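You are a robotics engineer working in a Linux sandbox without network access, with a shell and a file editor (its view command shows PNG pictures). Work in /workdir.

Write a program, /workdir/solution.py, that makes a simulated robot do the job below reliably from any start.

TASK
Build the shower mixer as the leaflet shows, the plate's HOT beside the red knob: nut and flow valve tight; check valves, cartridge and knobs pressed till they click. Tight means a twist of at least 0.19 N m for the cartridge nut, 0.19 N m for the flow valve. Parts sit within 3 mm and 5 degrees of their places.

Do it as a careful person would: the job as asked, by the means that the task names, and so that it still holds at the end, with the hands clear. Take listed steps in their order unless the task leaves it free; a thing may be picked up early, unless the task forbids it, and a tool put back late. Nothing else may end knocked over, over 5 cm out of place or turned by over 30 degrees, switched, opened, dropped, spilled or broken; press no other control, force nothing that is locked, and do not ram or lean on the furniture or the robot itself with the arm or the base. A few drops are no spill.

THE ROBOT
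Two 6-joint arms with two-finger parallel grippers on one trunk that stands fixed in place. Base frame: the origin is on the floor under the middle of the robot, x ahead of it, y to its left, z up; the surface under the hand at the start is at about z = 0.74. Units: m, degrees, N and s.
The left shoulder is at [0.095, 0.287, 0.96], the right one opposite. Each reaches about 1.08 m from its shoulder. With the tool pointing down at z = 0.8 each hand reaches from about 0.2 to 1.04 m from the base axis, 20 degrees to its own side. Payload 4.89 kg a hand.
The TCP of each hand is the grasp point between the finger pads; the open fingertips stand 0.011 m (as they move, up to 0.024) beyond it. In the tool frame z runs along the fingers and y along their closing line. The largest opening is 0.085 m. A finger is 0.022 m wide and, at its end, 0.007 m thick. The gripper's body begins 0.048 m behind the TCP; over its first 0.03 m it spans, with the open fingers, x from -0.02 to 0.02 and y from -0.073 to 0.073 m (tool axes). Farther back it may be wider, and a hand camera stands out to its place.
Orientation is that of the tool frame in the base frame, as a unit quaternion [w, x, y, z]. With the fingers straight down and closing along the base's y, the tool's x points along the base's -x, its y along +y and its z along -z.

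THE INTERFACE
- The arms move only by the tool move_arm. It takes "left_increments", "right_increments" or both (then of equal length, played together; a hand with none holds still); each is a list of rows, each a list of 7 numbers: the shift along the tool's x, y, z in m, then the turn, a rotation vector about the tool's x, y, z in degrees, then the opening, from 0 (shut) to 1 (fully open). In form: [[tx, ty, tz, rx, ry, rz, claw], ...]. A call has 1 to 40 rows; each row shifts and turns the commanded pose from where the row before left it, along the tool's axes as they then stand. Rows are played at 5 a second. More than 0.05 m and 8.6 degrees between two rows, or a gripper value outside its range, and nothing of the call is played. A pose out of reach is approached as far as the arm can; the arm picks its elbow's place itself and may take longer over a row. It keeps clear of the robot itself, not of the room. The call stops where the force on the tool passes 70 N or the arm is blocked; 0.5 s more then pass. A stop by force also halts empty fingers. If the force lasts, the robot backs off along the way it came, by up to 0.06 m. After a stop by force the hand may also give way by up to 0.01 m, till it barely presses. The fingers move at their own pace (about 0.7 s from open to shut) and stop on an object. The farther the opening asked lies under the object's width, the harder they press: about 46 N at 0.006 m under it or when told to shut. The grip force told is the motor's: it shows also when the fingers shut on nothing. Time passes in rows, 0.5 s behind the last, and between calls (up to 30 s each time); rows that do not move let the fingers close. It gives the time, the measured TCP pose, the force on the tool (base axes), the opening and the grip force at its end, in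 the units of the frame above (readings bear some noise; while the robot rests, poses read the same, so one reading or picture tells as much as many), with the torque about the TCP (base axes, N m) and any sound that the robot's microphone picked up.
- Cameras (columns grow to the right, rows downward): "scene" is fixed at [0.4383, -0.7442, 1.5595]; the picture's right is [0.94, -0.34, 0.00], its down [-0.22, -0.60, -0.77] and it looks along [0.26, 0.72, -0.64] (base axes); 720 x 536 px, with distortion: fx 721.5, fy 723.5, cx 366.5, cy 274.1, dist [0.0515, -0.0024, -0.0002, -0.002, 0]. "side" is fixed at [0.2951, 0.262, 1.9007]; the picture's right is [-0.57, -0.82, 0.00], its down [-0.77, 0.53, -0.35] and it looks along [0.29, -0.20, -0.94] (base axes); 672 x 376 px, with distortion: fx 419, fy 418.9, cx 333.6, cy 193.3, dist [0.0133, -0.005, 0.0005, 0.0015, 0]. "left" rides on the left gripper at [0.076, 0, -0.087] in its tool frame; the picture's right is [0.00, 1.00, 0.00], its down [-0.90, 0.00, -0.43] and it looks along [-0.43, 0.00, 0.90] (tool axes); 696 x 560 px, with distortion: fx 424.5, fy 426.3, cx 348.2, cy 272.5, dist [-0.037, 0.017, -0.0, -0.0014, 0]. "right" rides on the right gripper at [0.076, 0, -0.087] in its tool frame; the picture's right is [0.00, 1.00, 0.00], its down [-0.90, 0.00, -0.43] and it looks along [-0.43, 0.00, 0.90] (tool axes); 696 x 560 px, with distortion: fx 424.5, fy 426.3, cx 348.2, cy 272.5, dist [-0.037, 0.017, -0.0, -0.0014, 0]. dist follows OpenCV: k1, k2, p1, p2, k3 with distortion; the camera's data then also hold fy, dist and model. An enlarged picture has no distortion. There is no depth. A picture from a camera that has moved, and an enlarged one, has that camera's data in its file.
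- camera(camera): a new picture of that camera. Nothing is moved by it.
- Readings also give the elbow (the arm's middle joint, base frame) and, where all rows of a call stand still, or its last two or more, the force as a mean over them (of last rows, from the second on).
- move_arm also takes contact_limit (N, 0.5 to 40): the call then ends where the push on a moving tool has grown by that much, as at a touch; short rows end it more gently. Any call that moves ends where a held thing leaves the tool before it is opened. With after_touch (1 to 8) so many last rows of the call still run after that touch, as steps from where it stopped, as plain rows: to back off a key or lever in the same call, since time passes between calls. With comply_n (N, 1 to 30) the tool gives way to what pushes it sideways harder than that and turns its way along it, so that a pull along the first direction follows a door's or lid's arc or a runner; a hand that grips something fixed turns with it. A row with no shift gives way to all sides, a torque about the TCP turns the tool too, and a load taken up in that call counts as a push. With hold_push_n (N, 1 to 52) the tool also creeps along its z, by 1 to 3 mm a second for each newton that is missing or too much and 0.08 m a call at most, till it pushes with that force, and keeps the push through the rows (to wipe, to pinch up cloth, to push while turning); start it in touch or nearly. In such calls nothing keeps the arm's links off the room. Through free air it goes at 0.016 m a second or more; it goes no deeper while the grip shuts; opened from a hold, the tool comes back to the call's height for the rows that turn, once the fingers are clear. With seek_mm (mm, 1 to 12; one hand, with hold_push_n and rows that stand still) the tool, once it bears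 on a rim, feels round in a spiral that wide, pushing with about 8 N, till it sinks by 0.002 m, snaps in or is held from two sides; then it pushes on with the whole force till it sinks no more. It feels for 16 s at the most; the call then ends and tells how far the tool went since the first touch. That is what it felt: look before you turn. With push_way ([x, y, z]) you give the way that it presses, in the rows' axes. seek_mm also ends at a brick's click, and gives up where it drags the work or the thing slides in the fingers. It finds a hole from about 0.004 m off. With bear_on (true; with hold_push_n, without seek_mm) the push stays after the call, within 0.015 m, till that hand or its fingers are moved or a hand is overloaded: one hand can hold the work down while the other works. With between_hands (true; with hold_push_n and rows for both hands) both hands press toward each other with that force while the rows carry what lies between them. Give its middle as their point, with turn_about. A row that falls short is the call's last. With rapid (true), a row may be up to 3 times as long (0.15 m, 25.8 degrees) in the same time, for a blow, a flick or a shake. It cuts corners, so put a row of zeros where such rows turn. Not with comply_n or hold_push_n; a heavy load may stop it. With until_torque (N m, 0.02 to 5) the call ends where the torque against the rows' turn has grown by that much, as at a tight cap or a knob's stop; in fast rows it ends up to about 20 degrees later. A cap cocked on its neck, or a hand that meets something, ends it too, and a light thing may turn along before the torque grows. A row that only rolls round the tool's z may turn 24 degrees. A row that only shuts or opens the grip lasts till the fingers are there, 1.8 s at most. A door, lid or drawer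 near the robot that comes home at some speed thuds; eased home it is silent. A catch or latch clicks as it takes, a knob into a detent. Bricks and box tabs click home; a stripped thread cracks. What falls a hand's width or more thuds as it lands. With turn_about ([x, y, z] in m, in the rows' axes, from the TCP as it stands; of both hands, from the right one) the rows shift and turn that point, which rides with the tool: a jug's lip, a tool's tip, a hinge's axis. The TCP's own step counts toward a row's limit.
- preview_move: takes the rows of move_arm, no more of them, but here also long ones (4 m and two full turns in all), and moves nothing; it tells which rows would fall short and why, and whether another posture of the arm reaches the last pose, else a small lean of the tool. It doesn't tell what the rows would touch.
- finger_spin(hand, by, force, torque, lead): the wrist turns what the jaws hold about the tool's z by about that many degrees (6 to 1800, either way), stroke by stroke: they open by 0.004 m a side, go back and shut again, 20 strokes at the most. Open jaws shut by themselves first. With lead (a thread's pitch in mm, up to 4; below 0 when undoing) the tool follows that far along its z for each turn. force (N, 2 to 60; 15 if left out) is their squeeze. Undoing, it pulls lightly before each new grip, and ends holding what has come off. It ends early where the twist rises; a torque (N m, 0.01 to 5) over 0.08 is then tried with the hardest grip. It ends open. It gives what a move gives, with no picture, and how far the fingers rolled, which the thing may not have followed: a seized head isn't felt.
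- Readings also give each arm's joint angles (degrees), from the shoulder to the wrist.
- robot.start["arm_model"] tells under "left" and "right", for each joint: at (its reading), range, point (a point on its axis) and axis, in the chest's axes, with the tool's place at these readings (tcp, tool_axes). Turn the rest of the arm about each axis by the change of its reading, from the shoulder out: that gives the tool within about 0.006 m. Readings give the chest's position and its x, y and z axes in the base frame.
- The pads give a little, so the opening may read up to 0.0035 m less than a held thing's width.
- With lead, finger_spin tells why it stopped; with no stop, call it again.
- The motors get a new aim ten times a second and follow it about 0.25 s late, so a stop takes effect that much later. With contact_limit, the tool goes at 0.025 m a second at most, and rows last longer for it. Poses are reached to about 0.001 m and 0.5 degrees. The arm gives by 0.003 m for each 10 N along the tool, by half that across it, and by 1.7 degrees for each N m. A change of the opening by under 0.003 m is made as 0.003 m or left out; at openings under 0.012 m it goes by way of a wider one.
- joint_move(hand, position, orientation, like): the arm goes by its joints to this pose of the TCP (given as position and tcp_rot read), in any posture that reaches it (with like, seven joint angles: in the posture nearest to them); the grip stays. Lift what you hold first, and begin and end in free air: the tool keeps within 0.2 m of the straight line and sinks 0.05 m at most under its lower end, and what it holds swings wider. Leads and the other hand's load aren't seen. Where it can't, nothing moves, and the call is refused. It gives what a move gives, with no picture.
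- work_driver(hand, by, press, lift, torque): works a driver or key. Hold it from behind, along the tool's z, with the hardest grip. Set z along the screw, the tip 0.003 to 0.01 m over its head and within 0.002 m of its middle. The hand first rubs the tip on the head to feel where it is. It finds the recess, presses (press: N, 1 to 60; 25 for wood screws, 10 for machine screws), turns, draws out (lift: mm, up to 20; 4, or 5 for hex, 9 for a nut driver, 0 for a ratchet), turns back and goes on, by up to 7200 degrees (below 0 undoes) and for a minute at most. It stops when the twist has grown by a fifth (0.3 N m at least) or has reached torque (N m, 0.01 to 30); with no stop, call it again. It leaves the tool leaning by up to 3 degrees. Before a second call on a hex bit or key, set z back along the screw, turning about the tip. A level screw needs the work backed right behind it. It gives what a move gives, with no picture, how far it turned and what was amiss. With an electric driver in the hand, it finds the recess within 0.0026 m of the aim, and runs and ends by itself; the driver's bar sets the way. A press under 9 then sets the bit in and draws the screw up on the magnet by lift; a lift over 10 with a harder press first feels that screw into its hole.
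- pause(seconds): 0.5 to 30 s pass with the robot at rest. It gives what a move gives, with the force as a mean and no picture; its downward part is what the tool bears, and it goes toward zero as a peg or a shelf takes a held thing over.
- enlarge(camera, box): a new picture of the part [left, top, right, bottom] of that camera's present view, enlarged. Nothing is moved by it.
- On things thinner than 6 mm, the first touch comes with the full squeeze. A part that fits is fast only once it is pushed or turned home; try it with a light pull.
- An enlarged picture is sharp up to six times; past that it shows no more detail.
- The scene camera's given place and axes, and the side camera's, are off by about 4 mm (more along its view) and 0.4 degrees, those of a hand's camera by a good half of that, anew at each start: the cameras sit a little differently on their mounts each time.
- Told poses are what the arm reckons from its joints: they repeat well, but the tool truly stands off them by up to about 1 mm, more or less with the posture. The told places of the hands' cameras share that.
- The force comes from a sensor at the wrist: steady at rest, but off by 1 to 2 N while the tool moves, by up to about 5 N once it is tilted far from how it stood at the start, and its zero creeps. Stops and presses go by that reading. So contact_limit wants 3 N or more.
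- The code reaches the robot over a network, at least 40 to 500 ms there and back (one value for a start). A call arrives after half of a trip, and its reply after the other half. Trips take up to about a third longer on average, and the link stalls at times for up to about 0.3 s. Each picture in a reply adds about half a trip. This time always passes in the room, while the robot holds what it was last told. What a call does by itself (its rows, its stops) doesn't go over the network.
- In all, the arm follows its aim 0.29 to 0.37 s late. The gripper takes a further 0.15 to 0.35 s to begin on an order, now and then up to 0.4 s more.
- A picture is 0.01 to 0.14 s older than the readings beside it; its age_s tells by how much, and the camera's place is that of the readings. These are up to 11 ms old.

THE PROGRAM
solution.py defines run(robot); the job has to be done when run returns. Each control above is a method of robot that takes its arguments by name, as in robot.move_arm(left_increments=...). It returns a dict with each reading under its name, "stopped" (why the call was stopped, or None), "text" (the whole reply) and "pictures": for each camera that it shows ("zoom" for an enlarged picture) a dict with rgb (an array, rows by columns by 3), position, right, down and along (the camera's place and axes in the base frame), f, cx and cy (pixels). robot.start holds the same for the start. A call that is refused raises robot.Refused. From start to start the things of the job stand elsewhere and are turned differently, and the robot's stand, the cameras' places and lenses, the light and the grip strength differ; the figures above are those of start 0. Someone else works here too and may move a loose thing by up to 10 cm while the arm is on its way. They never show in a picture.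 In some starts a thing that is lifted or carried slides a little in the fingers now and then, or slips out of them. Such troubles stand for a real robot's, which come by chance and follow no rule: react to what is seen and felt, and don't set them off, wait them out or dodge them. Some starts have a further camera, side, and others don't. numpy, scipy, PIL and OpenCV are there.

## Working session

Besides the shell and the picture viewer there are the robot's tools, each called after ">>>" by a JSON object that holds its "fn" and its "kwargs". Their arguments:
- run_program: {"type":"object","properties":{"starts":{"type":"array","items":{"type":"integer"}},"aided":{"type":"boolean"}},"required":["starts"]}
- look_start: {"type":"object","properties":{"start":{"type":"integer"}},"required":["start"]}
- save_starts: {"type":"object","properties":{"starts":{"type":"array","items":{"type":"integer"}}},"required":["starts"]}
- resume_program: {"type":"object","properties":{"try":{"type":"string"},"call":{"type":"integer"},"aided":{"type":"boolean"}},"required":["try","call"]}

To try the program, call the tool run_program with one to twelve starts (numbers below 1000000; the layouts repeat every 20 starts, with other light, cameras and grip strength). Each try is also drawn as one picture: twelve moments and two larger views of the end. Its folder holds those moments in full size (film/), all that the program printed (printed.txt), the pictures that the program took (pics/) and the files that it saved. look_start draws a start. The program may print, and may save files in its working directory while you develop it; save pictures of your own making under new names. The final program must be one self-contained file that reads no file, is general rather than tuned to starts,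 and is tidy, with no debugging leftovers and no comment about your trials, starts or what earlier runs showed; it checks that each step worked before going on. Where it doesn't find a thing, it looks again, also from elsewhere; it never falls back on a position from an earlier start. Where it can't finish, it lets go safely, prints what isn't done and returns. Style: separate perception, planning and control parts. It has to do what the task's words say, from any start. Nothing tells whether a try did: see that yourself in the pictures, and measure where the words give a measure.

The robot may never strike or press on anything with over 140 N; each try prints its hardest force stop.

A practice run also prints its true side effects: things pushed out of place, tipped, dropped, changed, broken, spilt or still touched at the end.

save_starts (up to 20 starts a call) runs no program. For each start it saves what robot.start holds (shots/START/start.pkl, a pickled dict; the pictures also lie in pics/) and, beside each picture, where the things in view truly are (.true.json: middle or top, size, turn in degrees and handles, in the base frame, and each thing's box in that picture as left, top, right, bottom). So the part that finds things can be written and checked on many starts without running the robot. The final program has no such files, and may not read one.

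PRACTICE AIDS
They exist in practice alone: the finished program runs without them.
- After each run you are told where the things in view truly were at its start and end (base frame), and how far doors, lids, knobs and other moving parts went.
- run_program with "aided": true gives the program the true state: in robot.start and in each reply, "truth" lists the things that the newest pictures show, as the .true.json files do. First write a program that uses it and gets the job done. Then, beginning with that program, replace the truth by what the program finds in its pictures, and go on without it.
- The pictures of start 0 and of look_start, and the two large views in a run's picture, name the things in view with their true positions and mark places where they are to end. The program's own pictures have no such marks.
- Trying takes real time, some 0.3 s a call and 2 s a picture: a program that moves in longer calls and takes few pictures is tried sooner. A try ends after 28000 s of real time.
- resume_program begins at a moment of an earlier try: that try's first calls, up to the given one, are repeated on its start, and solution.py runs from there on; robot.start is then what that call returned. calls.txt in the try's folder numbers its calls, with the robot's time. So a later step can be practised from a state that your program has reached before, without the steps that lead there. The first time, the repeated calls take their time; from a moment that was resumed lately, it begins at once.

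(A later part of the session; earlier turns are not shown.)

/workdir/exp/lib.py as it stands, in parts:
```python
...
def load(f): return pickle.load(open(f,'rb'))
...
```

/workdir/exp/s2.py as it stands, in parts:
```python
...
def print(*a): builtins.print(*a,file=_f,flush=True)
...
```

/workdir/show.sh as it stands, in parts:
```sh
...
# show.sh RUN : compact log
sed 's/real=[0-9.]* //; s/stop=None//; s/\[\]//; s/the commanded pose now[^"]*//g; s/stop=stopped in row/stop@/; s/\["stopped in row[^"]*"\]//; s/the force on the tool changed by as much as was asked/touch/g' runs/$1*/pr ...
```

```bash
cd /workdir; grep -n "calibrate" exp/*.py | grep -v "def calib" | cut -c1-260; grep -h "finger_spin" runs/00[7-9]*/printed.txt runs/010*/printed.txt | cut -c1-520 | sed 's/real=[0-9.]* //' | tail -12; grep -h -i "heard\|left the tool" runs/0*/printed.txt | cut -c1-420 | sed 's/real=[0-9.]* //' | tail -8; python3 -c "
import pickle,numpy as np
np.set_printoptions(precision=3,suppress=True,linewidth=200)
s=pickle.load(open('/workdir/shots/3/start.pkl','rb')); print([k for k in s]); m=s['arm_model']['right']; print(type(m), m if not isinstance(m,dict) else {k:(np.array(v) if k!='joints' else v) for k,v in m.items()}); print(s['chest position'],s['chest axes'], s['right_joint angles'],s['right_position'],s['right_elbow'])"
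```

```text
exp/e3.py:5:    R.calibrate(guess,[(0,0,.27),(0,55,.27),(80,25,.27),(-70,25,.27)])
exp/e3.py:22:    L.calibrate(guess,[(0,0,.27),(0,55,.27),(70,25,.27),(-80,25,.27)])
finger_spin left t=275.6 p=[688.8 170.4 825.7] F=[0.0, -0.1, -0.5] T=[0.02, 0.01, -0.01] w=66.6 g=0.1 stop=None ['fingers rolled: 360.0', 'strokes: 4']
finger_spin left t=309.7 p=[688.7 170.4 824.4] F=[0.2, -0.1, 0.9] T=[0.02, 0.03, 0.0] w=66.3 g=0.0 stop=None ['fingers rolled: 360.0', 'strokes: 4']
finger_spin left t=341.9 p=[688.9 170.2 823.9] F=[0.4, 0.3, 0.1] T=[-0.03, 0.06, 0.01] w=66.0 g=0.0 stop=the twist at the wrist rose to the torque asked for ['fingers rolled: 294.0', 'strokes: 4', 'stopped: the twist at the wrist rose to the torque asked for']
finger_spin left t=384.2 p=[688.  169.9 826.5] F=[-0.2, 0.2, 0.4] T=[-0.01, -0.02, 0.0] w=66.6 g=0.0 stop=None ['fingers rolled: 1070.0', 'strokes: 7']
finger_spin right t=472.1 p=[702.5  75.3 832.7] F=[0.6, 0.1, 0.9] T=[-0.04, 0.13, 0.0] w=0.0 g=35.7 stop=the jaws are shut, and hold nothing ['fingers rolled: 0.0', 'strokes: 0', 'stopped: the jaws are shut, and hold nothing']
finger_spin left t=413.1 p=[688.9 170.5 825.9] F=[-0.3, 0.0, 0.3] T=[0.0, -0.03, 0.01] w=66.0 g=0.1 stop=the twist at the wrist rose to the torque asked for ['fingers rolled: 128.0', 'strokes: 3', 'stopped: the twist at the wrist rose to the torque asked for']
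finger_spin right t=524.8 p=[702.   74.3 838.9] F=[0.5, 0.7, 0.3] T=[-0.1, 0.08, 0.0] w=52.0 g=0.1 stop=None ['fingers rolled: 360.0', 'strokes: 4']
finger_spin right t=557.5 p=[702.   74.5 838. ] F=[1.0, 0.3, 0.9] T=[-0.04, 0.14, 0.0] w=52.0 g=0.1 stop=None ['fingers rolled: 360.0', 'strokes: 4']
finger_spin right t=598.4 p=[702.   74.1 837. ] F=[0.7, -0.3, 1.0] T=[0.03, 0.1, -0.01] w=52.0 g=0.1 stop=the twist at the wrist rose to the torque asked for ['fingers rolled: 311.0', 'strokes: 5', 'stopped: the twist at the wrist rose to the torque asked for']
push15 right t=61.9 p=[679.4 120.  816.6] F=[-3.3, -2.3, 16.0] T=[-0.09, 0.14, 0.02] w=13.9 g=45.2 stop=None ['heard: snap']
push20 right t=166.3 p=[713.6 124.4 816.7] F=[-3.9, -3.6, 19.8] T=[-0.05, 0.18, -0.01] w=13.6 g=46.1 stop=None ['heard: snap']
push40 right t=270.0 p=[691.5 170.3 839.3] F=[-7.1, -3.9, 37.5] T=[-0.16, 0.16, -0.01] w=17.7 g=45.9 stop=None ['heard: snap']
go right t=428.1 p=[627.4 -56.1 857.9] F=[0.1, 3.9, -1.5] T=[-0.47, -0.08, -0.24] w=10.9 g=1.7 stop=stopped in row 5 (right hand): the held thing left the tool; the commanded pose is now the measured one ['heard: thud', 'stopped in row 5 (right hand): the held thing left the tool; the commanded pose is now the measured one']
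go left t=530.0 p=[688.2 195.2 930. ] F=[-0.1, 0.1, 0.8] T=[-0.03, 0.01, 0.01] w=0.0 g=25.7 stop=stopped in row 8 (left hand): the held thing left the tool; the commanded pose is now the measured one ['heard: thud', 'stopped in row 8 (left hand): the held thing left the tool; the commanded pose is now the measured one']
still right t=626.8 p=[ 860.4 -176.4  794. ] F=[0.4, 0.1, 0.8] T=[-0.02, 0.06, -0.01] w=13.6 g=1.6 stop=stopped in row 1 (right hand): the held thing left the tool; the commanded pose is now the measured one ['stopped in row 1 (right hand): the held thing left the tool; the commanded pose is now the measured one']
push20 left t=699.3 p=[690.3 170.2 868.5] F=[-4.4, 1.5, 20.1] T=[0.03, 0.16, 0.0] w=43.9 g=45.4 stop=None ['heard: snap']
['stopped', 'text', 'time', 'left_position', 'left_tcp_rot', 'left_wrist_force', 'left_torque', 'left_width', 'left_finger_force', 'left_joint angles', 'left_elbow', 'right_position', 'right_tcp_rot', 'right_wrist_force', 'right_torque', 'right_width', 'right_finger_force', 'right_joint angles', 'right_elbow', 'chest position', 'chest axes', 'pictures', 'arm_model']
<class 'dict'> {'at': array([  7.27,  -0.76,   0.  , 105.75, 104.95,  90.  ,   7.24]), 'range': array([[-170.,  170.],
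       [ -95.,  112.],
       [   0.,    0.],
       [   2.,  164.],
       [ -66.,  273.],
       [-170.,  170.],
       [-175.,  175.]]), 'point': array([[ 0.06 , -0.42 ,  0.   ],
       [ 0.043, -0.283,  0.   ],
       [ 0.043, -0.283,  0.   ],
       [ 0.053, -0.414,  0.425],
       [ 0.429, -0.366,  0.324],
       [ 0.413, -0.24 ,  0.324],
       [ 0.512, -0.227,  0.224]]), 'axis': array([[ 0.   ,  0.   ,  1.   ],
       [-0.127,  0.992,  0.   ],
       [ 0.   ,  0.   ,  0.   ],
       [-0.127,  0.992,  0.   ],
       [ 0.127, -0.992,  0.   ],
       [-0.992, -0.127,  0.001],
       [-0.001, -0.   , -1.   ]]), 'slides': array([False, False, False, False, False, False, False]), 'tcp': array([ 0.512, -0.227,  0.082]), 'tool_axes': array([[-1.   , -0.   ,  0.001],
       [-0.   ,  1.   , -0.   ],
       [-0.001, -0.   , -1.   ]])}
[-0.0002, 0.0, 0.9599] [[1.0, 0.0, 0.0], [0.0, 1.0, 0.0], [0.0, 0.0, 1.0]] [7.3, -0.8, 0.0, 105.7, 104.9, 90.0, 7.2] [0.512, -0.2273, 1.0416] [0.0539, -0.4141, 1.3848]
```

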